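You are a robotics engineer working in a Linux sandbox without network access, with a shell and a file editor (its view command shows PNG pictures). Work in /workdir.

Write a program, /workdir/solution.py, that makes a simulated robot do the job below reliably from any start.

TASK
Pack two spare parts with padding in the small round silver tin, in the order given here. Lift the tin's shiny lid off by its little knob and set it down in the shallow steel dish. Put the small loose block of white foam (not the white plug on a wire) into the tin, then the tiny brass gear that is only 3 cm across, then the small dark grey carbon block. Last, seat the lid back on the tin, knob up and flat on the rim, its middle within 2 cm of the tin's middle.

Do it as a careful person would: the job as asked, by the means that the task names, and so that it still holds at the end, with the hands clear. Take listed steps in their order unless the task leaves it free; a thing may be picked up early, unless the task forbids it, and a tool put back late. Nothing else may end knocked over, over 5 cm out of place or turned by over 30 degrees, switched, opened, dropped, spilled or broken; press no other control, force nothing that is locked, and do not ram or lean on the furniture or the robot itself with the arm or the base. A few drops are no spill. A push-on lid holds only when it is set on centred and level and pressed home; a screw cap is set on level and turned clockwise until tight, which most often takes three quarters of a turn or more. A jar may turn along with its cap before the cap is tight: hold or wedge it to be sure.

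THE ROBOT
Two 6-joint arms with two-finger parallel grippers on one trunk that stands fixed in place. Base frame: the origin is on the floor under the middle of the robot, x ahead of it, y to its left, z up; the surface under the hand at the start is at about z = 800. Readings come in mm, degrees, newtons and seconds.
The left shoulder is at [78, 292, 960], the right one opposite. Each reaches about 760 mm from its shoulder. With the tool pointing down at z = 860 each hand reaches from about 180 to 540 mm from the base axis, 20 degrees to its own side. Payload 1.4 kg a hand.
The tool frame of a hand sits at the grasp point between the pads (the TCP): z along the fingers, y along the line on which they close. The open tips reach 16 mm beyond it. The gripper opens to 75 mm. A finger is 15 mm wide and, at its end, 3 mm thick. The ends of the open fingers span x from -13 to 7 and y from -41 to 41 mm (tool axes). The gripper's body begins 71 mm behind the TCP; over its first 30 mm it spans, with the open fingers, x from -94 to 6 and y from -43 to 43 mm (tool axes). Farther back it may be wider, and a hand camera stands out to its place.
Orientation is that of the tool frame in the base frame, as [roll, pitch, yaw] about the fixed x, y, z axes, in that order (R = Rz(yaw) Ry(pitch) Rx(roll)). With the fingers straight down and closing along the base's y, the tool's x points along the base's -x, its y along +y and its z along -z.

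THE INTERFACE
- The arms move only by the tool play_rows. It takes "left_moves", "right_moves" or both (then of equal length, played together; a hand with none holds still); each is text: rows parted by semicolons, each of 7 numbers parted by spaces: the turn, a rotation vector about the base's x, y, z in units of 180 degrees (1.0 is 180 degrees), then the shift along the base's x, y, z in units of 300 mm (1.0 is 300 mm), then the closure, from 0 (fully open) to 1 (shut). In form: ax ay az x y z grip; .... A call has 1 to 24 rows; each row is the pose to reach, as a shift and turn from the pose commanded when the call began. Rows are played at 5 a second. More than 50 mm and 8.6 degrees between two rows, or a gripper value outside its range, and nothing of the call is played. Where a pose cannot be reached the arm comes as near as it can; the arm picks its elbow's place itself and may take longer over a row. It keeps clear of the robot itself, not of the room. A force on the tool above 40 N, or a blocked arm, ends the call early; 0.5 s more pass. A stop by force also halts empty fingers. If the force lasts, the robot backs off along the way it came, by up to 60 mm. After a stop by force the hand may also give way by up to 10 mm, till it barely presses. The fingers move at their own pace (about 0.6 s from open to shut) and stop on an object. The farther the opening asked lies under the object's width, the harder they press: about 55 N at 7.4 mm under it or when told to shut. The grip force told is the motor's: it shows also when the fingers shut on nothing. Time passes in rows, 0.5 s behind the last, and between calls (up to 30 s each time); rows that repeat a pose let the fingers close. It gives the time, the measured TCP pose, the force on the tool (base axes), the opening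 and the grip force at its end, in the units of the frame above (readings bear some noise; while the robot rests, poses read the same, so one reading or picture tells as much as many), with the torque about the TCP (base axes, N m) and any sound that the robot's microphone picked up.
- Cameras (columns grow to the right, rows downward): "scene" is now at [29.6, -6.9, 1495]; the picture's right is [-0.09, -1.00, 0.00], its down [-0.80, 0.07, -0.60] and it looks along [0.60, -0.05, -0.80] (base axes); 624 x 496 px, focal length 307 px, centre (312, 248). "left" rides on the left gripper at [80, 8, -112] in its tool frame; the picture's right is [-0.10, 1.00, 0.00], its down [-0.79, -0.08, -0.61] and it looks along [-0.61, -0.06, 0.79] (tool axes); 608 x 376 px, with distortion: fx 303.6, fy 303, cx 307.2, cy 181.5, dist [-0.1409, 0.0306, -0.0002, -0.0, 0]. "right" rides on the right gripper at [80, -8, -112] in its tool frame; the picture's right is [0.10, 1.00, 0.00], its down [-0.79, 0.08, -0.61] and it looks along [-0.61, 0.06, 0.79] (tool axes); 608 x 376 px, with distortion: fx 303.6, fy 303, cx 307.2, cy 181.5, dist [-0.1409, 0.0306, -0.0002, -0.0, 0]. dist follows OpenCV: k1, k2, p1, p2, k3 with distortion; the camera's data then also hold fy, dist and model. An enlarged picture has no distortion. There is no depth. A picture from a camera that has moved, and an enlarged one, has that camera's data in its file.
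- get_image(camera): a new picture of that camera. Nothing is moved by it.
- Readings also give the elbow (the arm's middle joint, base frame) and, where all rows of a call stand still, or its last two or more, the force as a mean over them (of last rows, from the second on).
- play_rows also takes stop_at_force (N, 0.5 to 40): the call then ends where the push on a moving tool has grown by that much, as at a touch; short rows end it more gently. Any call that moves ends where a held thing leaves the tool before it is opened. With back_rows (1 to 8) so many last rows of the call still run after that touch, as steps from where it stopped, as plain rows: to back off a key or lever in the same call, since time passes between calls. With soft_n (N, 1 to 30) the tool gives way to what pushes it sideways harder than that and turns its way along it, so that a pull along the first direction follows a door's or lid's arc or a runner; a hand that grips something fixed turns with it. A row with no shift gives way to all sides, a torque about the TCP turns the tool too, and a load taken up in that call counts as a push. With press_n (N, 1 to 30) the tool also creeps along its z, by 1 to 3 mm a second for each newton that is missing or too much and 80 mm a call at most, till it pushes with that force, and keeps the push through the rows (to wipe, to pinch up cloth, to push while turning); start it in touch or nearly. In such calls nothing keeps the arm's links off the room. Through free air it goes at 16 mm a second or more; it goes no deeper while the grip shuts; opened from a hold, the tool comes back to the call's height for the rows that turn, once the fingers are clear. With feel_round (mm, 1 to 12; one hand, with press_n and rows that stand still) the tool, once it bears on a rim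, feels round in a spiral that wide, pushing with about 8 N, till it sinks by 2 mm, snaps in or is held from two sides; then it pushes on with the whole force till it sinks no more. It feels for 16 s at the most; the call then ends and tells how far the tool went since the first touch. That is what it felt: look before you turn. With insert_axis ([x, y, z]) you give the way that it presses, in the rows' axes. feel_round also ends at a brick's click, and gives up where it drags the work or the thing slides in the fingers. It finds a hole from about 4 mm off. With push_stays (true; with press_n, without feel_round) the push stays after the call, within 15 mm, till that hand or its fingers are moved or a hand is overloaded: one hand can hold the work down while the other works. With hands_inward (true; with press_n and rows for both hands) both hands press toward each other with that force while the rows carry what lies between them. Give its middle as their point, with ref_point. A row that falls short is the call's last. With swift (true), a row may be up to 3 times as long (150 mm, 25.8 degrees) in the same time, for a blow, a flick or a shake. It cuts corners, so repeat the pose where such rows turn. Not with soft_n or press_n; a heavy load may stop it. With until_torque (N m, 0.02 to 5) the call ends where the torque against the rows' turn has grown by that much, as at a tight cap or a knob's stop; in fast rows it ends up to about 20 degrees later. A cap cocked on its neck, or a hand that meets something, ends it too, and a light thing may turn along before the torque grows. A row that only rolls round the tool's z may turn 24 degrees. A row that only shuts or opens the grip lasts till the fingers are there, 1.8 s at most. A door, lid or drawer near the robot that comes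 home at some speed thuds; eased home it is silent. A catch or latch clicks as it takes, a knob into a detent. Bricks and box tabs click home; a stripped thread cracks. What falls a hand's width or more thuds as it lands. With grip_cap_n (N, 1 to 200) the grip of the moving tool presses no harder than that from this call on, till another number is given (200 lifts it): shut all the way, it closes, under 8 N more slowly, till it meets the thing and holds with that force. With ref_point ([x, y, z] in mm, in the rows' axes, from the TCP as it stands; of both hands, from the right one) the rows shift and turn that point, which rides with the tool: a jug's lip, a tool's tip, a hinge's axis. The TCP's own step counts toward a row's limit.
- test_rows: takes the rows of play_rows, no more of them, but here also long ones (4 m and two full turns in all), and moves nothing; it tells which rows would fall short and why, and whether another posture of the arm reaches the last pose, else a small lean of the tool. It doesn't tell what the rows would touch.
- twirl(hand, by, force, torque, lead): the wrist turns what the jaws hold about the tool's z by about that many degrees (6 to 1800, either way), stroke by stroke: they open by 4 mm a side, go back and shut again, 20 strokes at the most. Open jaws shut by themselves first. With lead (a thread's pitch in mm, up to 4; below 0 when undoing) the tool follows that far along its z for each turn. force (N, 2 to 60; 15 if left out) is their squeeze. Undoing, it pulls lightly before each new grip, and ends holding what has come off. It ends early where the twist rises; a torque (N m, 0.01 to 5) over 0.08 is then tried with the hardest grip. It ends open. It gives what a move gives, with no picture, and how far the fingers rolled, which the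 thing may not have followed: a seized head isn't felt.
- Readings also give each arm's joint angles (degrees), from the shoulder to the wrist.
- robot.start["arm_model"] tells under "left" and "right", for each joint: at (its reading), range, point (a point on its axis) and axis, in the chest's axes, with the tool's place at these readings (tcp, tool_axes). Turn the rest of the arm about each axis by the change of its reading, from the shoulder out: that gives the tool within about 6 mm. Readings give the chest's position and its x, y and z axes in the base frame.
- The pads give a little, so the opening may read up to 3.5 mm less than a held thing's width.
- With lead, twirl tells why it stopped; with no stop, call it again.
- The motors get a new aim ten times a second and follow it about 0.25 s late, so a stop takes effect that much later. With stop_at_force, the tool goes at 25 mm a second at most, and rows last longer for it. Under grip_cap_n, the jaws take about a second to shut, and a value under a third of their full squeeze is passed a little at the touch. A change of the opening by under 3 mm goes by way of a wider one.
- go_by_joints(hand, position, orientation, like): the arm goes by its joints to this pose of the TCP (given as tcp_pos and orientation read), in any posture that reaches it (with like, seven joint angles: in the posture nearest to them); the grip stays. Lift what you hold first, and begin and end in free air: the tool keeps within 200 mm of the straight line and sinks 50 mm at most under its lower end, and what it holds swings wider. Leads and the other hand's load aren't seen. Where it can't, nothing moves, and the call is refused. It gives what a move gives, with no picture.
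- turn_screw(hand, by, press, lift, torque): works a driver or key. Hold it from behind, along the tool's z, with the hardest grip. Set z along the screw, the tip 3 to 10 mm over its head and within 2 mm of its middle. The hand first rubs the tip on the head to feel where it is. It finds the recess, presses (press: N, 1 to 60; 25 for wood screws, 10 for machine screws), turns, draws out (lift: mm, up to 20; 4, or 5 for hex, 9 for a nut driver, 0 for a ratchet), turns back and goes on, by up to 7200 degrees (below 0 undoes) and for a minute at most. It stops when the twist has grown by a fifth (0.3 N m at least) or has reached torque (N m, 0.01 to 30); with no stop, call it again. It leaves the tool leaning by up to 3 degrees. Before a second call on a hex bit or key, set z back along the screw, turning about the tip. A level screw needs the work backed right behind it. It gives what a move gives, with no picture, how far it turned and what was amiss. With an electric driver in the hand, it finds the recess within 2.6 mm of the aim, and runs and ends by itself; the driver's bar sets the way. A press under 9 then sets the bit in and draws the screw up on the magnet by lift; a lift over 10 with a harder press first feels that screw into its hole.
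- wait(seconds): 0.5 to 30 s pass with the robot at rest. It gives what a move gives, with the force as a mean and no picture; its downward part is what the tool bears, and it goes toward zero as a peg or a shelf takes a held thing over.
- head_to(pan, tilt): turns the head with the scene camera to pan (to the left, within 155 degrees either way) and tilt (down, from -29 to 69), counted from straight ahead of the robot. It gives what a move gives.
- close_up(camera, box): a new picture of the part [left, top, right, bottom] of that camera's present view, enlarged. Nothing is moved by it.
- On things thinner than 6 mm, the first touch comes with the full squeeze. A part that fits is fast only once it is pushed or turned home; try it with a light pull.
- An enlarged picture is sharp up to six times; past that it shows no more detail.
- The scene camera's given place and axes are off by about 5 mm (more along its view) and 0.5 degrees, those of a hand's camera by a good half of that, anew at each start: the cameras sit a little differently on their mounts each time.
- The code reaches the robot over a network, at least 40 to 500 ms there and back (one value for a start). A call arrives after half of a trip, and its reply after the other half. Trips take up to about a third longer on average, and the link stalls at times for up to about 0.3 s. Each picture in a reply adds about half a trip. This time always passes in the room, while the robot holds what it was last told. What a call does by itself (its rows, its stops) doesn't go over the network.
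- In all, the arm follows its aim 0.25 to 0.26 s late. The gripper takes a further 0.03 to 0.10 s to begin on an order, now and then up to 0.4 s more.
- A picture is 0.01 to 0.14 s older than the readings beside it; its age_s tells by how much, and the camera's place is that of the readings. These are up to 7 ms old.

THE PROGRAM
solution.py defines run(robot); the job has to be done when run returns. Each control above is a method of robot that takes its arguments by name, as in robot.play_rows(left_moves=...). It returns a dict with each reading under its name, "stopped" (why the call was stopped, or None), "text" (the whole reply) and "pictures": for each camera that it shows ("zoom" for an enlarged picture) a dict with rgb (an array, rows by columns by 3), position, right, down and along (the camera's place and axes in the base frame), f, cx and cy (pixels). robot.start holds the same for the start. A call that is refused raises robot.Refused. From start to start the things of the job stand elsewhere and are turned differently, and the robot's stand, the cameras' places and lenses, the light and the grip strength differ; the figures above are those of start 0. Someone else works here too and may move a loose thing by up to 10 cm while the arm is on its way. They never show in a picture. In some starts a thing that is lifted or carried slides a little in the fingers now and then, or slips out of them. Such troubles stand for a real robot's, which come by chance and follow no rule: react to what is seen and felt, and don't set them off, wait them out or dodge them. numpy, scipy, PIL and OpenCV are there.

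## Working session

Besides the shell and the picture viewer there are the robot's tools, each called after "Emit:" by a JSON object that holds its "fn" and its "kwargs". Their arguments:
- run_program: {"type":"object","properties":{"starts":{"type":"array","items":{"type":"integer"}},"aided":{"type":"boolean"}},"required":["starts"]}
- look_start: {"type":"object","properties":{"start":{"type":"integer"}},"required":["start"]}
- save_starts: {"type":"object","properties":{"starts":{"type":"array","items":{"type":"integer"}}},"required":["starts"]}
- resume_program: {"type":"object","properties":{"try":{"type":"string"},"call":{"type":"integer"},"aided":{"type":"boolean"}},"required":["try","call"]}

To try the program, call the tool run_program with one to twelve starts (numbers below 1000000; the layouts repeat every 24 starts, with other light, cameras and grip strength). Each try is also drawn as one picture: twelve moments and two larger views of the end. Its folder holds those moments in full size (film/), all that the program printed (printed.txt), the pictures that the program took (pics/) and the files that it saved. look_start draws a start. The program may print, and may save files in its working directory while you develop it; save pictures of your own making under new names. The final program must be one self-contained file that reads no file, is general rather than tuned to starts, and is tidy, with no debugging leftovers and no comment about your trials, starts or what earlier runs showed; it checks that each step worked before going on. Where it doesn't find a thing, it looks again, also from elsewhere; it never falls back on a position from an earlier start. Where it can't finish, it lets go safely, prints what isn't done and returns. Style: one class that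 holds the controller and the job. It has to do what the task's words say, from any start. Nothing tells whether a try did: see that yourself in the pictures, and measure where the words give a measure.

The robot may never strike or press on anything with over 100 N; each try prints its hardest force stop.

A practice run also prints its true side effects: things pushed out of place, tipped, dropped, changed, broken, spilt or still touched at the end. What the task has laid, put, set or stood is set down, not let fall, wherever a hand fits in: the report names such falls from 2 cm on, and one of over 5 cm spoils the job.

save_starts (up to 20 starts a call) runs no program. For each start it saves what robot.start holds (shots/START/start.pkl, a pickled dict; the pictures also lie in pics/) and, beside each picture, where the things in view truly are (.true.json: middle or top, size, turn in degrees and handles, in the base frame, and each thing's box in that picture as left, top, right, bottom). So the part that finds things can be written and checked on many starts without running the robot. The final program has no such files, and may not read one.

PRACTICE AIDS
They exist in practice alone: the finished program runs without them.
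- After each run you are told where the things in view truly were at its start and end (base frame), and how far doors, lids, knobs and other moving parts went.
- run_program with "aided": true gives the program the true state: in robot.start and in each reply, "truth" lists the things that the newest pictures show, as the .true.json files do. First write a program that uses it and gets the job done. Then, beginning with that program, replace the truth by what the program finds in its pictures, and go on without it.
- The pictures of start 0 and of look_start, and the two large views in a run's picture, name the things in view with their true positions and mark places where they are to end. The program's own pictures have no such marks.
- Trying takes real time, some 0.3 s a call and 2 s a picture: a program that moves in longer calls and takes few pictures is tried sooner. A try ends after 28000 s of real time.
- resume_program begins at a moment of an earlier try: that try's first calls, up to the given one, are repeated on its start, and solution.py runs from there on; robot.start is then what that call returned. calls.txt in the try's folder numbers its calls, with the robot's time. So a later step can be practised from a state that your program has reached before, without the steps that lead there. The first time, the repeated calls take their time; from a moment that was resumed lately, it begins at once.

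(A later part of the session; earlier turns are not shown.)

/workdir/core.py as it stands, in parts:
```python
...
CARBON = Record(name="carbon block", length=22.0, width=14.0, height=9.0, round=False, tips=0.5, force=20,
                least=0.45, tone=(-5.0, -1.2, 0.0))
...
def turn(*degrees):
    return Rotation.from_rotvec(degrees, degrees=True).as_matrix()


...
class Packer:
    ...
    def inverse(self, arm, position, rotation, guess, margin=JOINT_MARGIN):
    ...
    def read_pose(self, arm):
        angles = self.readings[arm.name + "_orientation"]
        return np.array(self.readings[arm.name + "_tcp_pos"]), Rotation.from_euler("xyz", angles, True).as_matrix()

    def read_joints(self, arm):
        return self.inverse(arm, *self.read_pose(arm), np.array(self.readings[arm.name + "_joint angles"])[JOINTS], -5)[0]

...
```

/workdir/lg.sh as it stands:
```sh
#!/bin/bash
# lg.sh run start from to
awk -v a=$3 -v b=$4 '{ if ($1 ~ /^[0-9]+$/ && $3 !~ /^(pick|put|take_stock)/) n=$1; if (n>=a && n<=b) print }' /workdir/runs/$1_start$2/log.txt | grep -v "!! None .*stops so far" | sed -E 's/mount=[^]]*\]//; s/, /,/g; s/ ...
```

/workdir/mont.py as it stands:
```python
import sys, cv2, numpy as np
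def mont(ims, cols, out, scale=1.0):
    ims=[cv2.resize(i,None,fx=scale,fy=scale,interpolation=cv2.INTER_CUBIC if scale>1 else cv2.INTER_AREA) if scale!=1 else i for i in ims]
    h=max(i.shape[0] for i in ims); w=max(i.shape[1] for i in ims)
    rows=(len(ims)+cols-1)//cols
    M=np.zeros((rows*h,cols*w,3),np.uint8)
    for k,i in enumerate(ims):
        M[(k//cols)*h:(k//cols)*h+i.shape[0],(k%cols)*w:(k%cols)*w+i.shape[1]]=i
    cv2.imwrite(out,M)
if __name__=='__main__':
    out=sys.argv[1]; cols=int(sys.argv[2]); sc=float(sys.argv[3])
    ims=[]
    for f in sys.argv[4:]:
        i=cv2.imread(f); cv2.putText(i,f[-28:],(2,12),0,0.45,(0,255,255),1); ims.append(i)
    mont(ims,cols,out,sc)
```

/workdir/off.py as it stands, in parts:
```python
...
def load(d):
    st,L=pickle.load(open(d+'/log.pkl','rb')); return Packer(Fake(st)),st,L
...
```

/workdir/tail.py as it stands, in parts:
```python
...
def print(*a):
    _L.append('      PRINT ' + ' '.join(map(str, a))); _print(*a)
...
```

```bash
cd /workdir && cat > t9.py <<'EOF'
from off import *
P,st,L=load(sys.argv[1]); a,b=int(sys.argv[2]),int(sys.argv[3]); name=sys.argv[4]; arm=P.arms[name]
aim=arm.aim
for i,(c,k,r,state) in enumerate(L[:b]):
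    if c=='play_rows' and name+'_moves' in k:
        rows=np.array([[float(x) for x in row.split()] for row in k[name+'_moves'].split(';')])
        before=P.read_joints(arm); p0=P.read_pose(arm)[0]
        cm=[(aim[0]+row[3:6]*300, turn(*row[:3]*180)@aim[1]) for row in rows]
        P.readings.update(r); after=P.read_joints(arm); aim=cm[-1]
        cj=P.inverse(arm,*cm[-1],after,-5)[0]
        if i>=a:
            print(i+1,'rows',len(rows),'from',p0.round(1),'cmd',[c_[0].round(1).tolist() for c_ in cm[-3:-1]],'got',P.read_pose(arm)[0].round(1),'moved',(after-before).round(2),'cmd-got',(cj-after).round(2),r[name+'_wrist_force'],r['stopped'] and r['stopped'][:60])
        if r['stopped']: aim=P.read_pose(arm)
    elif c!='get_image': P.readings.update(r)
    if state and i>=a: print('   lag',state[1][name].lag.T.round(2).tolist())
EOF
python3 t9.py runs/011_start1 43 54 left; python3 t9.py runs/011_start1 65 73 left
```

```text
44 rows 12 from [232.8  22.6 943. ] cmd [[361.2, -146.7, 899.4], [373.2, -163.3, 895.0]] got [ 372.4 -164.9  901.4] moved [ -2.08  49.37 -70.18   4.56  -1.62  -4.43] cmd-got [-0.17 -0.02  1.4  -0.82 -0.13 -0.41] [3.6, -5.5, 1.9] None
45 rows 3 from [ 372.4 -164.9  901.4] cmd [[369.5, -164.6, 879.5], [369.3, -165.5, 868.0]] got [ 370.4 -165.8  877. ] moved [ 0.25  1.98  1.37 -1.55  0.06 -0.19] cmd-got [ 0.08  0.73  0.48 -0.44 -0.04 -0.14] [0.8, 0.3, 1.2] None
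   lag [[-0.04, 0.17, -0.66, 0.04, -0.02, -0.04], [0.33, 0.62, 0.44, 0.22, 0.14, 0.26]]
47 rows 2 from [ 370.4 -165.8  877. ] cmd [[369.3, -165.5, 868.0]] got [ 369.2 -164.5  867.3] moved [ 0.01 -0.32  2.72 -1.7  -0.05 -0.01] cmd-got [ 0.06  1.05 -2.24  1.26  0.01 -0.14] [0.8, -1.2, -0.1] None
48 rows 4 from [ 369.2 -164.5  867.3] cmd [[374.8, -178.2, 851.7], [377.2, -183.3, 844.6]] got [ 378.7 -182.8  852. ] moved [ 0.13  3.21 -2.07 -4.54 -0.19  0.57] cmd-got [ 0.16  1.09 -0.62  0.11  0.06  0.17] [-0.9, 1.2, 1.0] None
49 rows 2 from [ 378.7 -182.8  852. ] cmd [[374.4, -177.0, 835.9]] got [ 375.2 -177.3  840.2] moved [ 0.01 -0.13  2.54 -0.61  0.07 -0.12] cmd-got [ 0.11  1.45 -2.03  1.27  0.15 -0.13] [2.1, -1.6, 1.1] None
50 rows 2 from [ 375.2 -177.3  840.2] cmd [[375.8, -179.2, 839.7]] got [ 376.3 -178.7  842. ] moved [-0.01  0.9  -2.16  1.05  0.02  0.08] cmd-got [ 0.08  0.54 -0.59  0.22  0.06  0.05] [2.9, -3.6, -0.1] None
   lag [[-0.04, 0.09, -0.28, 0.1, -0.02, -0.08], [0.33, 0.62, 0.35, 0.17, 0.14, 0.26]]
52 rows 3 from [ 376.3 -178.7  842. ] cmd [[374.5, -179.5, 824.0], [376.2, -183.1, 817.1]] got [ 377.6 -182.7  824.6] moved [ 0.14  2.14 -0.29 -1.86  0.12  0.04] cmd-got [ 0.14  0.93 -0.25 -0.22  0.11  0.35] [-2.7, 3.9, -0.3] None
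53 rows 2 from [ 377.6 -182.7  824.6] cmd [[375.7, -178.9, 810.6]] got [ 377.9 -181.5  819.1] moved [-0.14 -0.6   2.43 -1.72 -0.13  0.14] cmd-got [ 0.08  1.69 -1.73  1.43  0.19  0.22] [-4.5, 5.4, 0.1] stopped in row 2 (left hand): the force on the tool passed i
54 rows 5 from [ 377.9 -181.5  819.1] cmd [[378.7, -181.9, 884.9], [378.5, -181.7, 905.0]] got [ 378.2 -180.3  895.1] moved [-0.11 -7.41 -1.71  4.92 -0.07  0.01] cmd-got [ 0.06 -0.66 -0.71  0.39  0.07  0.05] [1.3, -1.0, -1.4] None
   lag [[-0.07, 0.07, -0.62, 0.2, -0.23, -0.08], [0.28, 0.69, 0.23, 0.13, 0.14, 0.26]]
67 rows 2 from [ 368.1 -167.8  878.6] cmd [[370.2, -166.5, 872.5]] got [ 369.9 -168.2  878.3] moved [-0.16  0.22 -0.3  -0.12 -0.09  0.04] cmd-got [-0.18  0.77 -0.34  0.34 -0.24 -0.24] [1.0, -1.3, 0.4] None
68 rows 4 from [ 369.9 -168.2  878.3] cmd [[376.8, -175.0, 853.5], [379.5, -178.3, 842.6]] got [ 379.7 -178.8  847.8] moved [-0.21  8.51 -9.69  2.09 -0.11 -0.58] cmd-got [-0.11  0.24  0.65 -0.6  -0.33 -0.01] [0.9, -2.2, 1.8] None
   lag [[-0.07, -0.35, 0.06, -0.29, -0.23, -0.08], [0.28, 0.69, 0.1, 0.06, 0.14, 0.26]]
70 rows 4 from [ 379.7 -178.8  847.8] cmd [[379.8, -182.1, 839.1], [378.6, -181.2, 824.4]] got [ 378.5 -180.1  822.1] moved [ 0.14 -0.87  7.65 -7.18  0.01  0.49] cmd-got [-0.06 -0.32  0.2  -0.26 -0.38  0.03] [0.1, -1.4, -0.7] None
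71 rows 2 from [ 378.5 -180.1  822.1] cmd [[378.6, -181.2, 824.4]] got [ 379.3 -180.3  823.3] moved [-0.09  0.09 -0.42  0.24 -0.14 -0.08] cmd-got [ 0.03 -0.41  0.62 -0.5  -0.24  0.11] [-1.8, 1.7, -0.6] None
72 rows 7 from [ 379.3 -180.3  823.3] cmd [[379.7, -180.8, 878.8], [379.5, -180.6, 888.3]] got [ 380.1 -180.7  884.2] moved [ -0.05  -1.03 -11.45  10.88  -0.01   0.  ] cmd-got [-0.02  0.03 -0.97  0.86 -0.21 -0.01] [-0.1, 0.3, -0.3] None
73 rows 11 from [ 380.1 -180.7  884.2] cmd [[423.7, -47.7, 906.7], [428.2, -32.9, 907.5]] got [429.3 -34.3 902.3] moved [-20.93 -18.43  30.96  -4.05 -20.46   0.11] cmd-got [-0.17 -0.98  0.65 -0.   -0.45 -0.4 ] [9.7, -6.7, 1.2] None
```

```bash
cd /workdir && cat > t10.py <<'EOF'
from off import *
import glob
R=[]
for d in sorted(glob.glob('runs/011_*')+glob.glob('runs/010_*')):
    P,st,L=load(d); aims={n:a.aim for n,a in P.arms.items()}
    for i,(c,k,r,state) in enumerate(L):
        if c!='play_rows':
            if c!='get_image' and c!='close_up': P.readings.update(r)
            continue
        name='left' if 'left_moves' in k else 'right'; arm=P.arms[name]; aim=aims[name]
        rows=np.array([[float(x) for x in row.split()] for row in k[name+'_moves'].split(';')])
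        before=P.read_joints(arm)
        cm=(aim[0]+rows[-1][3:6]*300, turn(*rows[-1][:3]*180)@aim[1])
        P.readings.update(r); after=P.read_joints(arm); aims[name]=cm
        cj=P.inverse(arm,*cm,after,-5)[0]
        if r['stopped'] or 'out of reach' in r['text']: aims[name]=P.read_pose(arm); continue
        R.append((cj[2],after[2],cj[2]-after[2],len(rows),(after-before)[2],r[name+'_joint angles'][3]))
R=np.array(R); print(arm.limits)
for lo,hi in ((0,26),(26,29),(29,32),(32,35),(35,38),(38,42),(42,50),(50,70),(70,140)):
    m=(R[:,0]>=lo)&(R[:,0]<hi)
    if m.any(): print(lo,hi,m.sum(),np.percentile(R[m,2],[0,10,50,90,100]).round(2))
m=R[:,0]<36; print(R[m][np.argsort(R[m,0])].round(1)[:, [0,1,3,4,5]].tolist())
EOF
python3 t10.py
```

```text
[[-148.  -88.    2.  -88.    2. -118.]
 [ 173.  118.  175.   88.  178.  118.]]
0 26 2 [-4.1  -3.65 -1.82  0.01  0.47]
26 29 69 [-5.32 -3.03 -0.25  2.46  5.05]
29 32 8 [-3.43 -2.76 -1.11  1.74  3.35]
32 35 13 [-2.68 -1.02  0.09  1.04  1.37]
35 38 18 [-1.8  -0.67  0.13  1.4   2.97]
38 42 29 [-3.5  -1.89 -0.01  1.15  3.47]
42 50 147 [-3.29 -1.6  -0.42  1.33  3.36]
50 70 165 [-2.63 -1.28 -0.32  0.83  3.35]
70 140 695 [-2.72 -0.9  -0.05  0.75  2.31]
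[[25.8, 29.9, 6.0, 0.6, 29.3], [25.8, 25.3, 6.0, -4.4, 24.3], [26.3, 26.2, 7.0, -11.3, 26.2], [26.4, 26.8, 3.0, -3.6, 26.9], [26.5, 27.9, 2.0, -0.8, 28.0], [26.5, 26.9, 3.0, -1.7, 27.2], [26.6, 25.2, 6.0, -3.4, 25.8], [26.6, 29.7, 5.0, -12.9, 28.9], [26.6, 29.2, 5.0, -17.6, 28.3], [26.9, 26.3, 7.0, -16.8, 26.2], [26.9, 25.5, 12.0, -70.2, 25.6], [26.9, 27.5, 4.0, -2.1, 27.4], [26.9, 25.5, 6.0, -21.6, 25.9], [26.9, 28.8, 2.0, 0.4, 28.7], [27.0, 29.1, 15.0, -72.0, 28.9], [27.0, 26.8, 6.0, -14.4, 27.1], [27.0, 24.3, 5.0, -23.4, 24.0], [27.0, 25.9, 6.0, 1.6, 25.3], [27.0, 27.7, 17.0, -73.0, 27.7], [27.0, 28.6, 5.0, -7.2, 28.1], [27.1, 27.0, 6.0, -13.6, 26.8], [27.2, 30.4, 6.0, -10.7, 30.4], [27.2, 25.6, 17.0, -76.0, 25.1], [27.2, 24.8, 6.0, -36.0, 24.4], [27.2, 30.2, 14.0, -66.8, 29.9], [27.3, 28.3, 10.0, -60.4, 29.0], [27.3, 30.4, 2.0, 0.7, 30.3], [27.3, 29.7, 6.0, 1.9, 29.8], [27.3, 28.1, 17.0, -73.1, 27.3], [27.3, 28.0, 4.0, -5.2, 28.3], [27.3, 27.9, 2.0, -2.2, 27.5], [27.3, 28.0, 6.0, -8.3, 27.8], [27.3, 26.5, 6.0, -1.8, 25.6], [27.3, 29.6, 2.0, 2.7, 29.9], [27.3, 26.9, 3.0, 1.4, 26.5], [27.4, 27.6, 3.0, -0.3, 28.1], [27.4, 29.3, 6.0, -28.2, 29.7], [27.4, 27.3, 6.0, -7.4, 27.7], [27.4, 29.2, 6.0, -3.5, 29.4], [27.4, 28.7, 2.0, -0.6, 28.3], [27.4, 24.1, 14.0, -74.8, 24.0], [27.4, 32.7, 16.0, -66.5, 32.6], [27.5, 27.3, 15.0, -72.1, 27.3], [27.5, 24.3, 14.0, -75.2, 24.5], [27.6, 28.5, 6.0, 2.3, 28.8], [27.6, 27.5, 10.0, -55.8, 27.2], [27.6, 27.8, 16.0, -69.0, 28.1], [27.6, 28.3, 5.0, -1.7, 28.3], [27.6, 25.5, 12.0, -72.3, 25.6], [27.6, 22.6, 5.0, -1.6, 22.6], [27.7, 26.2, 2.0, -0.1, 26.5], [27.7, 28.0, 7.0, -6.9, 28.2], [27.7, 23.4, 14.0, -74.3, 24.3], [27.9, 26.6, 16.0, -73.8, 26.2], [27.9, 27.7, 12.0, -71.6, 27.8], [28.0, 29.0, 6.0, 3.1, 29.0], [28.0, 28.9, 7.0, -11.5, 29.1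], [28.0, 25.6, 7.0, -10.8, 25.4], [28.0, 32.2, 6.0, -27.8, 31.5], [28.0, 30.1, 2.0, 2.5, 30.4], [28.1, 32.0, 2.0, 2.0, 31.9], [28.1, 28.8, 2.0, -3.2, 28.9], [28.2, 23.3, 7.0, -21.6, 23.2], [28.2, 28.4, 7.0, -9.9, 28.4], [28.3, 31.3, 15.0, -68.1, 30.9], [28.3, 27.9, 3.0, -11.1, 28.2], [28.7, 24.2, 2.0, -2.2, 24.7], [28.8, 27.6, 2.0, 0.1, 27.5], [28.8, 27.7, 6.0, -1.4, 27.4], [28.8, 28.8, 2.0, 1.1, 28.7], [28.9, 30.1, 6.0, -6.5, 30.2], [29.0, 30.0, 2.0, 2.4, 30.2], [29.2, 25.8, 2.0, 0.2, 25.8], [29.5, 32.9, 6.0, -10.4, 32.8], [30.9, 29.8, 6.0, -14.6, 30.1], [30.9, 33.4, 10.0, -55.5, 33.8], [31.7, 33.2, 2.0, 0.2, 33.1], [31.7, 33.0, 6.0, 5.7, 33.4], [32.0, 31.9, 2.0, -2.3, 32.3], [32.5, 32.5, 6.0, -7.5, 32.4], [32.9, 31.6, 6.0, 2.8, 31.6], [33.3, 34.2, 2.0, 0.8, 34.6], [33.8, 33.2, 4.0, -9.7, 33.0], [33.9, 34.0, 6.0, -31.1, 34.0], [34.3, 35.3, 2.0, -1.1, 35.3], [34.4, 33.3, 3.0, -2.0, 33.4], [34.4, 37.1, 5.0, -8.8, 36.9], [34.7, 33.7, 3.0, 5.6, 33.9], [34.8, 34.4, 4.0, 7.5, 34.5], [34.8, 34.7, 2.0, 0.3, 34.5], [34.8, 35.9, 6.0, 7.9, 36.1], [35.0, 34.9, 2.0, -0.1, 35.0], [35.1, 33.7, 7.0, 5.9, 33.9], [35.1, 35.4, 2.0, 1.7, 35.3], [35.4, 35.0, 2.0, 1.4, 34.9], [35.5, 34.9, 12.0, -60.1, 34.7], [35.7, 36.3, 2.0, -2.2, 36.4], [35.8, 36.6, 6.0, -30.5, 36.6], [35.8, 34.4, 3.0, 2.8, 34.3], [35.9, 35.6, 2.0, -2.3, 35.5], [36.0, 36.4, 3.0, 9.6, 36.3]]
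```

```bash
cd /workdir && cat > t10.py <<'EOF'
from off import *
import glob
R=[]
for d in sorted(glob.glob('runs/011_*')+glob.glob('runs/010_*')):
    P,st,L=load(d); aims={n:a.aim for n,a in P.arms.items()}
    for i,(c,k,r,state) in enumerate(L):
        if c!='play_rows':
            if c!='get_image' and c!='close_up': P.readings.update(r)
            continue
        name='left' if 'left_moves' in k else 'right'; arm=P.arms[name]; aim=aims[name]
        rows=np.array([[float(x) for x in row.split()] for row in k[name+'_moves'].split(';')])
        before=np.array(P.readings[name+'_joint angles']); p0=P.read_pose(arm)[0]; b2=P.read_joints(arm)
        cm=(aim[0]+rows[-1][3:6]*300, turn(*rows[-1][:3]*180)@aim[1])
        P.readings.update(r); after=np.array(r[name+'_joint angles']); aims[name]=cm
        cj=P.inverse(arm,*cm,b2,-5)[0]
        if r['stopped'] or 'out of reach' in r['text']: aims[name]=P.read_pose(arm)
        if np.abs(rows[:,:6]).max()<1e-4:
            dp=P.read_pose(arm)[0]-p0
            R.append((before[3],np.linalg.norm(dp)))
            if np.linalg.norm(dp)>3: print(d[5:],i+1,name[0],'elb',before[3],'dp',dp.round(1),'dq',(after-before).round(1),'cmd-before',(cj-b2).round(1),rows[0,6].round(2))
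R=np.array(R)
for lo,hi in ((0,29),(29,35),(35,42),(42,50),(50,70),(70,140)):
    m=(R[:,0]>=lo)&(R[:,0]<hi)
    if m.any(): print(lo,hi,m.sum(),np.percentile(R[m,1],[0,10,50,90,100]).round(2))
EOF
python3 t10.py
```

```text
010_start1 63 r elb 92.8 dp [ 0.2 -0.1 -6.7] dq [ 0.   0.5  0.   0.9 -1.4  0.3  0. ] cmd-before [-0.2  1.2  1.  -1.9  0.  -0.3] 0.41
010_start11 39 l elb 40.6 dp [-0.2  0.1 -3.3] dq [ 0.   0.   0.   0.8 -0.7  0.   0. ] cmd-before [ 0.2  0.9 -1.4  0.7 -0.  -0.1] 0.56
010_start16 40 l elb 29.8 dp [ 0.   0.5 -3.3] dq [-0.1  0.1  0.   0.5 -0.4 -0.1 -0.2] cmd-before [-0.2  1.9 -2.4  0.9 -0.2 -0.5] 0.56
010_start5 13 l elb 83.8 dp [-1.3  0.6 -3.6] dq [0.  0.4 0.  0.  0.3 0.1 0.2] cmd-before [ 0.   1.2 -0.6  0.2  0.   0.5] 0.51
010_start5 45 l elb 34.5 dp [ 2.1 -1.9  2. ] dq [ 0.  -0.2  0.   0.  -0.7 -0.1  0. ] cmd-before [ 0.2 -0.6  0.4 -0.4  0.3  0.2] 0.91
010_start8 44 l elb 41.2 dp [ 1.4 -2.7  1.3] dq [ 0.   0.7  0.  -1.5  0.4 -0.1  0.2] cmd-before [-0.3  2.3 -3.5  1.4 -0.2 -0. ] 0.56
010_start8 250 l elb 27.4 dp [ -1.5   2.1 -13.6] dq [-0.1  0.8  0.   1.3 -0.7 -0.2  0. ] cmd-before [-0.1 -0.1  1.1 -0.6 -0.3 -0.1] 0.51
010_start8 254 l elb 45.3 dp [ 1.  -0.3  4.3] dq [ 0.  -0.5  0.   0.2 -0.1  0.  -0.2] cmd-before [ 0.  -0.5  0.  -0.2 -0.4 -0. ] 1.0
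010_start9 153 r elb 41.9 dp [-0.5 -0.2 -6. ] dq [ 0.  -0.1  0.   1.5 -1.2  0.   0. ] cmd-before [ 0.1  0.6  0.4 -0.6 -0.  -0.1] 0.51
010_start9 187 r elb 94.6 dp [-2.  -1.5 -4.9] dq [ 0.   0.4  0.   0.3  0.  -0.1  0. ] cmd-before [-0.1  1.2  1.3 -1.  -0.   0.1] 0.41
011_start1 47 l elb 26.5 dp [-1.2  1.3 -9.7] dq [ 0.1 -0.7  0.   3.4 -2.1 -0.1 -0.1] cmd-before [ 0.1  0.7  0.5 -0.4 -0.  -0.1] 0.56
011_start1 119 r elb 45.2 dp [-0.9  0.1 -4.5] dq [ 0.   0.3  0.   0.4 -0.3 -0.3  0. ] cmd-before [-0.1  0.2  1.  -0.7 -0.8 -0.2] 0.57
011_start1 133 r elb 103.5 dp [-11.5  -7.8 -15.7] dq [0.  1.4 0.  0.6 1.9 0.  0. ] cmd-before [-0.1  2.7  2.3  3.5 -0.8 -0.1] 0.76
011_start5 43 l elb 33.4 dp [-0.8  0.7 -7.1] dq [ 0.   0.9  0.  -0.3  0.1  0.   0. ] cmd-before [-0.2  1.3 -1.3  0.7 -0.1 -0.2] 0.56
011_start5 48 l elb 34.9 dp [ 2.7 -1.4  9.6] dq [-0.1 -1.1  0.   0.1 -0.2  0.1 -0.4] cmd-before [-0.3 -0.8  0.4 -0.3  0.6 -0.4] 0.91
011_start5 97 l elb 33.9 dp [-1.1  0.2 -8.6] dq [-0.1  0.2  0.   1.4 -1.   0.   0. ] cmd-before [ 0.1 -0.1  1.4 -1.1 -0.1 -0.1] 0.47
011_start5 127 l elb 37.9 dp [-0.7  0.5 -9.1] dq [ 0.   0.3  0.   1.3 -1.1  0.1 -0.2] cmd-before [ 0.2  0.6  0.7 -0.8  0.1  0. ] 0.51
0 29 2 [ 9.86 10.26 11.85 13.44 13.84]
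29 35 7 [ 0.35  1.93  3.47  9.23 10.07]
35 42 10 [0.1  1.13 2.33 6.34 9.14]
42 50 12 [0.24 0.32 1.23 4.27 4.59]
50 70 13 [0.22 0.33 0.73 1.84 2.53]
70 140 120 [ 0.    0.22  0.75  2.2  20.97]
```

```bash
cd /workdir && cat > t11.py <<'EOF'
import glob,re,pickle,sys,numpy as np
R=[]
for d in sorted(sum([glob.glob(f'runs/{r}_*') for r in sys.argv[1:]],[])):
    st,L=pickle.load(open(d+'/log.pkl','rb'))
    for l in open(d+'/log.txt'):
        m=re.match(r'\s*(\d+)\s+\d+\s+move\((\w+),\[(.*?)\].*?\) err=\[(.*?)\]',l)
        if m:
            r=L[int(m[1])-1][2]; p=eval(m[3]); e=eval(m[4])
            if p[2]<900: R.append((r[m[2]+'_joint angles'][3],np.hypot(e[0],e[1]),e[2]))
R=np.array(R)
for lo,hi in ((0,30),(30,37),(37,44),(44,52),(52,60),(60,70),(70,85),(85,100),(100,140)):
    m=(R[:,0]>=lo)&(R[:,0]<hi)
    if m.any(): print(lo,hi,m.sum(),'lat',np.percentile(R[m,1],[50,90,100]).round(1),'z',np.percentile(R[m,2],[0,10,50,90,100]).round(1))
EOF
python3 t11.py 010 011; ./lg.sh 011 1 126 136 230
```

```text
0 30 34 lat [1.7 3.1 4.9] z [-9.9 -6.8  0.2  5.7  8. ]
30 37 27 lat [1.6 3.6 4.9] z [-11.2  -6.1   0.    5.5   9. ]
37 44 32 lat [2.3 4.3 8. ] z [-11.7  -5.4   1.2   5.   11.4]
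44 52 45 lat [ 1.7  3.6 20.6] z [-5.7 -4.9 -0.8  3.5  4.7]
52 60 30 lat [1.4 3.  5.1] z [-7.4 -1.7  1.2  4.9  8.1]
60 70 26 lat [1.4 2.4 4.2] z [-6.8 -2.8  0.7  3.4  8.2]
70 85 68 lat [1.5 3.4 5.8] z [-11.1  -3.9   0.    4.   10.2]
85 100 84 lat [1.4 3.7 8.6] z [-10.4  -4.3   0.    3.2  11.1]
100 140 65 lat [ 1.6  4.  23. ] z [-8.  -2.1  0.5  2.6 21.2]
126 210 move(right,[490.3,68,876.2],12) err=[1.73,0.23,-0.17] op=13.2 ff=16.1 F=[2.7,2,1.8]
 T plu[551,-80,827] pie[401,-63,813]tz822 tin[411,-51,820] pin[422,-48,810] bru[509,73,872]
134 226 put(right,tin)
126 210 plan_setting(right,tin[399.2,-48.2,800]) -> {point=[402.6,-44,824.3] way=[0,0,1] level=816.00 air=0 cost=-24.00 gap=6.96 why=(0,27,0,0) hover=[402.6,-44,876.3]}
127 213 move(right,[402.6,-44,876.3]) err=[0.17,-0.78,-1.48] op=13.2 ff=16.3 F=[6.5,4.9,-0.7]
 T plu[551,-80,827] pie[401,-63,813]tz822 tin[411,-51,820] pin[422,-48,810] bru[419,-40,871]t2z876
128 213 confirm(right,tin) -> [0,-0.2,0] fit=[399.2,-48.4,800]0.00 score=0.41
128 213 look(right) -> view(408,446) shift=[-14,6.5,2.2] twist=[-0.1,-2,-4.3]
 T plu[551,-80,827] pie[401,-63,813]tz822 tin[411,-51,820] pin[422,-48,810] bru[419,-40,872]t2z877
129 216 move(right,[402.6,-44.2,858.3]) err=[-0.53,-0.68,-0.01] op=13.2 ff=16.4 F=[1.7,1.3,2.4]
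 T plu[551,-80,827] pie[401,-63,813]tz822 tin[411,-51,820] pin[422,-48,810] bru[421,-44,853]t1z858
130 218 move(right,[402.6,-44.2,830.3]) err=[12,9.2,14.4] op=13.2 ff=16.8 F=[0.5,-0.5,4.2]
 T plu[551,-80,827] pie[409,-57,828]tz839 tin[419,-46,830]t21z865 pin[429,-44,816]t21z828 bru[435,-34,841]t3z847
131 220 move(right,[402.6,-44.2,822.3]) err=[17.7,12.7,17.8] op=13.2 ff=16.3 F=[-0.5,0,6.5]
 T plu[551,-80,827] pie[418,-52,833]tz844 tin[424,-42,834]t32z875 pin[432,-42,818]t32z833 bru[440,-30,838]t5z844
132 223 move(right,[402.6,-44.2,818.3]) err=[18.6,13.5,21.2] op=13.2 ff=16.8 F=[-1.9,-0.5,7.4]
 T plu[551,-80,827] pie[418,-52,833]tz844 tin[424,-42,834]t33z876 pin[432,-42,818]t33z833 bru[442,-29,837]t5z844
133 224 set_opening(right,18.00) op=18.1 ff=0.1 F=[-0.8,-0.2,5.7]
 T plu[551,-80,827] pie[401,-64,812]tz820 tin[411,-51,820] pin[423,-47,810] bru[410,-49,822]t176z827
134 226 move(right,[402.6,-44.2,876.3]) err=[-7.4,-4.3,-10.4] op=18.1 ff=0 F=[-3.1,-2.6,-2.4]
 T plu[551,-80,827] pie[401,-64,812]tz820 tin[411,-51,820] pin[422,-48,810] bru[410,-50,822]t176z828
143 234 take_stock(carbon block,tin)
135 228 move(right,[395.2,-48.5,890],22.00) err=[-2.41,-1.56,-2.86] op=18.1 ff=0.1 F=[-0.4,-0.5,-2]
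136 230 move(right,[392.8,-50.1,985],22.00) err=[1.52,0.4,0.35] op=18.1 ff=0 F=[-6.1,-3.7,-3.2]
```

```bash
cd /workdir && python3 - <<'EOF'
import json,glob
for f in glob.glob('shots/1/pics/*scene.true.json')+glob.glob('shots/2/pics/*scene.true.json'):
    d=json.load(open(f)); d=d if isinstance(d,list) else d.get('things',d)
    for t in d:
        if t['name'] in('carbon brush',): print(t)
EOF
cat > t8.py <<'EOF'
from off import *
ims=[]
for d in sys.argv[1:]:
    P,st,L=load(d)
    for i,(c,k,r,state) in enumerate(L):
        if c=='get_image' and k['camera']!='scene' and state[1][k['camera']].load and state[1][k['camera']].load.thing.name==CARBON.name:
            js=[j for j in range(i) if L[j][0]=='get_image'][-1]
            for j in (js,i):
                im=L[j][2]['pictures'][k['camera']]['rgb'][::-1,::-1,::-1]
                ims.append(cv2.resize(im[150:340,180:420],None,fx=1.7,fy=1.7,interpolation=cv2.INTER_CUBIC))
cv2.imwrite('v/a.png',np.hstack([np.vstack(ims[i:i+2]) for i in range(0,len(ims),2)]))
EOF
python3 t8.py runs/011_start1 runs/011_start5 runs/011_start8
```

```text
{'name': 'carbon brush', 'centre': [508.0, 72.0, 804.0], 'size': [39.0, 14.0, 9.0], 'yaw': 44.0, 'tilt': 0, 'foot_top_z': [800.0, 809.0], 'box': [324, 269, 332, 277]}
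{'name': 'carbon brush', 'centre': [392.0, 216.0, 804.0], 'size': [39.0, 14.0, 9.0], 'yaw': 118.0, 'tilt': 0, 'foot_top_z': [800.0, 809.0]}
```

View /workdir/v/a.png

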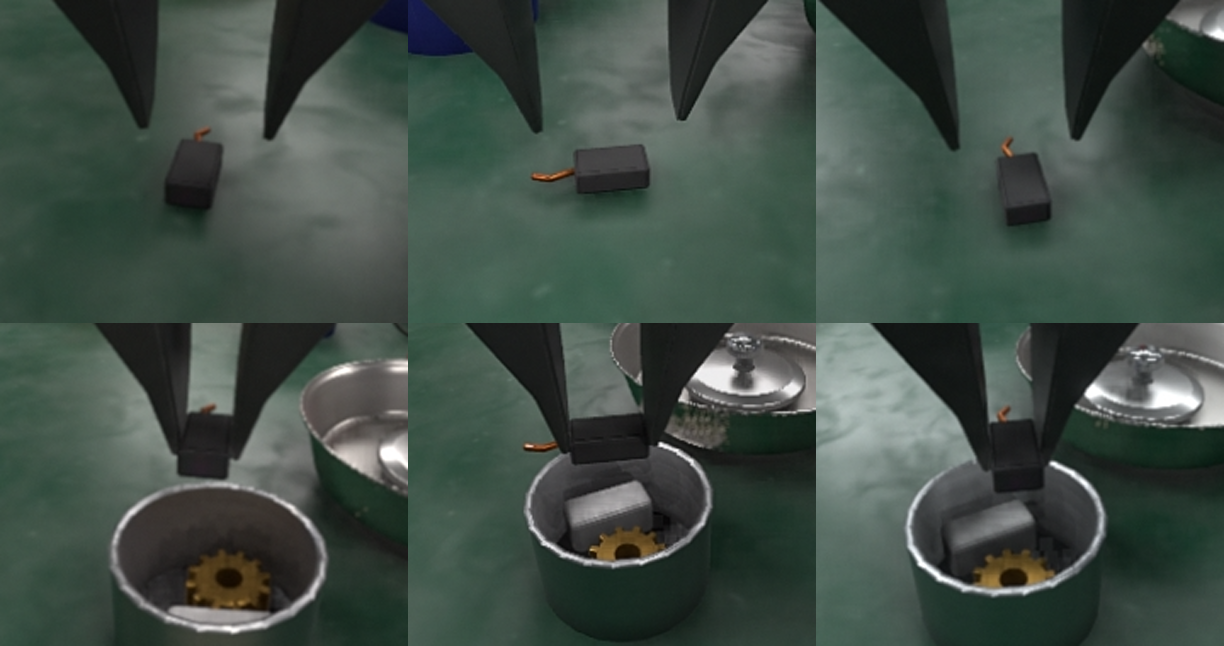

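```bash
cd /workdir && ./lg.sh 011 8 49 76 170 | sed -E 's/\[.stopped in.*//; s/; the commanded.*//; s/plu\[[^]]*\]//; s/pin\[.*//' | grep -v "look(" ; ./lg.sh 011 5 96 104 170 | sed -E 's/plu\[[^]]*\]//; s/pie\[.*bru/bru/'
```

```text
 49 74 confirm(left,foam block) -> [0,0,0] fit=[325,-189.5,800]120.00 score=0.87
 50 76 move(left,[325,-189.5,810.7]) err=[-0.93,0.15,0.58] op=33 ff=0.1 F=[0.9,-0.7,1.6]
 52 78 set_opening(left,7.00) op=8.2 ff=3.5 F=[-1.2,2.3,0.5]
 !! stopped in row 2 (left hand): the held thing left the tool
 T  pie[324,-190,809]tz819 tin[360,-50,820] 
 !! stopped in row 2 (left hand): the held thing left the tool
 T  pie[324,-190,810]tz819 tin[360,-50,820] 
 55 81 move(left,[323.8,-190.3,878.1],12) -> EXC err=[0.7,-0.7,-64.1] op=7.9 ff=2.8 F=[0.4,-2,0.5]
 !! stopped in row 2 (left hand): the held thing left the tool
 T  pie[324,-190,811]tz820 tin[360,-50,820] 
 !! stopped in row 2 (left hand): the held thing left the tool
 T  pie[324,-191,813]tz822 tin[360,-50,820] 
 !! stopped in row 2 (left hand): the held thing left the tool
 T  pie[324,-191,813]tz823 tin[360,-50,820] 
 PRINT Setback: the left arm keeps being stopped.
 66 92 take_stock(foam block,tin)
 58 84 move(left,[324.5,-191.1,890],22.00) err=[1.99,0.64,2.19] op=7.8 ff=3.7 F=[-6.4,10.3,-1.8]
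 !! stopped in row 2 (left hand): the held thing left the tool
 T  pie[325,-192,818]tz827 tin[360,-50,820] 
 !! stopped in row 2 (left hand): the held thing left the tool
 T  pie[325,-193,823]tz832 tin[360,-50,820] 
 T  pie[325,-192,892]tz901 tin[360,-50,820] 
 59 86 move(left,[326.5,-190.4,985],22.00) err=[0.5,2.7,8.1] op=7.8 ff=3.5 F=[4.2,-6.8,2.6]
 T  pie[325,-190,991]tz1003 tin[360,-50,820] 
 60 91 move(left,[280,340,1035]) err=[3.4,7.9,4.4] op=7.8 ff=3.7 F=[-2.4,-1.5,-2.3]
 T  pie[279,342,1044]tz1054 tin[360,-50,820] 
 66 92 read_view(view)dish[498.4,-81,800]0.40 tin[359.7,-49.8,800]0.65 lid[500.5,-75.1,814]0.25 bras[334,82,800]0.83 carb[433,42.5,800]0.58 marks=[0,0]
 76 112 put(left,tin)
 66 92 plan_setting(left,tin[359.7,-49.8,800]) -> {point=[369.4,-41.8,823.1] way=[-0.26,-0.22,0.94] level=804.00 air=7 cost=-15.72 gap=3.84 why=(0,22,7,20) hover=[353.5,-
 67 99 move(left,[353.5,-55.2,975]) err=[3.3,-5.2,-1.9] op=7.8 ff=3.7 F=[-2.8,5.7,-1.6]
 T  pie[356,-63,976]tz985 tin[360,-50,820] 
 68 100 move(left,[353.5,-55.2,880.1]) err=[1.2,1.5,-11.1] op=7.8 ff=3.5 F=[-2.7,5.7,0.7]
 T  pie[353,-56,872]tz882 tin[360,-50,820] 
 69 100 confirm(left,tin) -> [0.2,0.2,0] fit=[359.9,-49.6,800]0.00 score=0.54
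 70 103 move(left,[358.4,-51,863.1]) err=[2.8,4.1,-4.1] op=7.8 ff=3.5 F=[2,-4.8,0.1]
 T  pie[361,-46,858]tz868 tin[360,-50,820] 
 71 104 move(left,[358.4,-51,863.1]) err=[-2.3,-0.4,-4.2] op=7.8 ff=4 F=[1.7,-3.1,-0.8]
 T  pie[358,-49,858]tz868 tin[360,-50,820] 
 72 105 move(left,[358.4,-51,863.1]) err=[1.5,-1.02,0.41] op=7.8 ff=3.6 F=[1.4,-1.9,-1.1]
 T  pie[359,-52,862]tz872 tin[360,-50,820] 
 73 107 move(left,[368,-42.9,828.7]) err=[-1.85,2.51,-1.71] op=7.8 ff=3.7 F=[-1.2,-0.3,1.8]
 T  pie[366,-40,826]tz836 tin[360,-50,820] 
 74 108 move(left,[369.6,-41.6,823.1]) err=[-0.39,0.94,0.06] op=7.8 ff=4.2 F=[-1,-0.1,1.8]
 T  pie[369,-40,823]tz833 tin[360,-50,820] 
 75 110 set_opening(left,19.00) op=18.7 ff=0 F=[0.2,0.9,1.9]
 T  pie[371,-38,813]tz822 tin[360,-50,820] 
 76 112 move(left,[353.7,-55,880.1]) err=[1,-5.7,6.7] op=18.7 ff=0.1 F=[2,-1.8,-1.7]
 85 119 take_stock(foam block,tin)
 96 160 confirm(left,carbon block) -> [-0.5,-0.5,0] fit=[611.5,178.5,800]66.00 score=0.65
 96 160 look(left) -> view(215,248) shift=[-1.83,-0.31,-2.96] twist=[1.8,0.3,5.9]
 97 163 set_opening(left,40.00) op=40.4 ff=0.1 F=[1.7,-1,-0.2]
 98 164 move(left,[611.5,178.5,832.7]) err=[-1.53,-0.07,0.74] op=40.4 ff=0.1 F=[-0.9,0.5,1.1]
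 99 164 confirm(left,carbon block) -> [0.5,0.5,0] fit=[612,179,800]66.00 score=0.64
 99 164 look(left) -> view(192,229) shift=[-1.34,2.07,-2.75] twist=[1.9,0.4,5.7]
100 167 move(left,[612,179,807.2]) err=[-6,1.5,3.2] op=39.9 ff=0.2 F=[9.8,-1.2,5.9]
 T  bru[619,189,805]t4z811
101 168 move(left,[612,179,807.2]) err=[3.5,0.1,5.5] op=40 ff=0.1 F=[8.2,-1.3,1.2]
 T  bru[623,187,805]t1z810
102 169 move(left,[612,179,807.2]) err=[3.6,-0.6,3.8] op=40 ff=0.2 F=[-12.9,3,1]
 T  bru[623,187,805]t4z811
103 170 move(left,[612,179,807.2]) err=[3.8,-0.3,4.2] op=40 ff=0.5 F=[-1.9,1,1.7]
104 171 move(left,[612,179,807.2]) err=[3.8,-0.5,4] op=40 ff=0.2 F=[-4,0.4,2.7]
```

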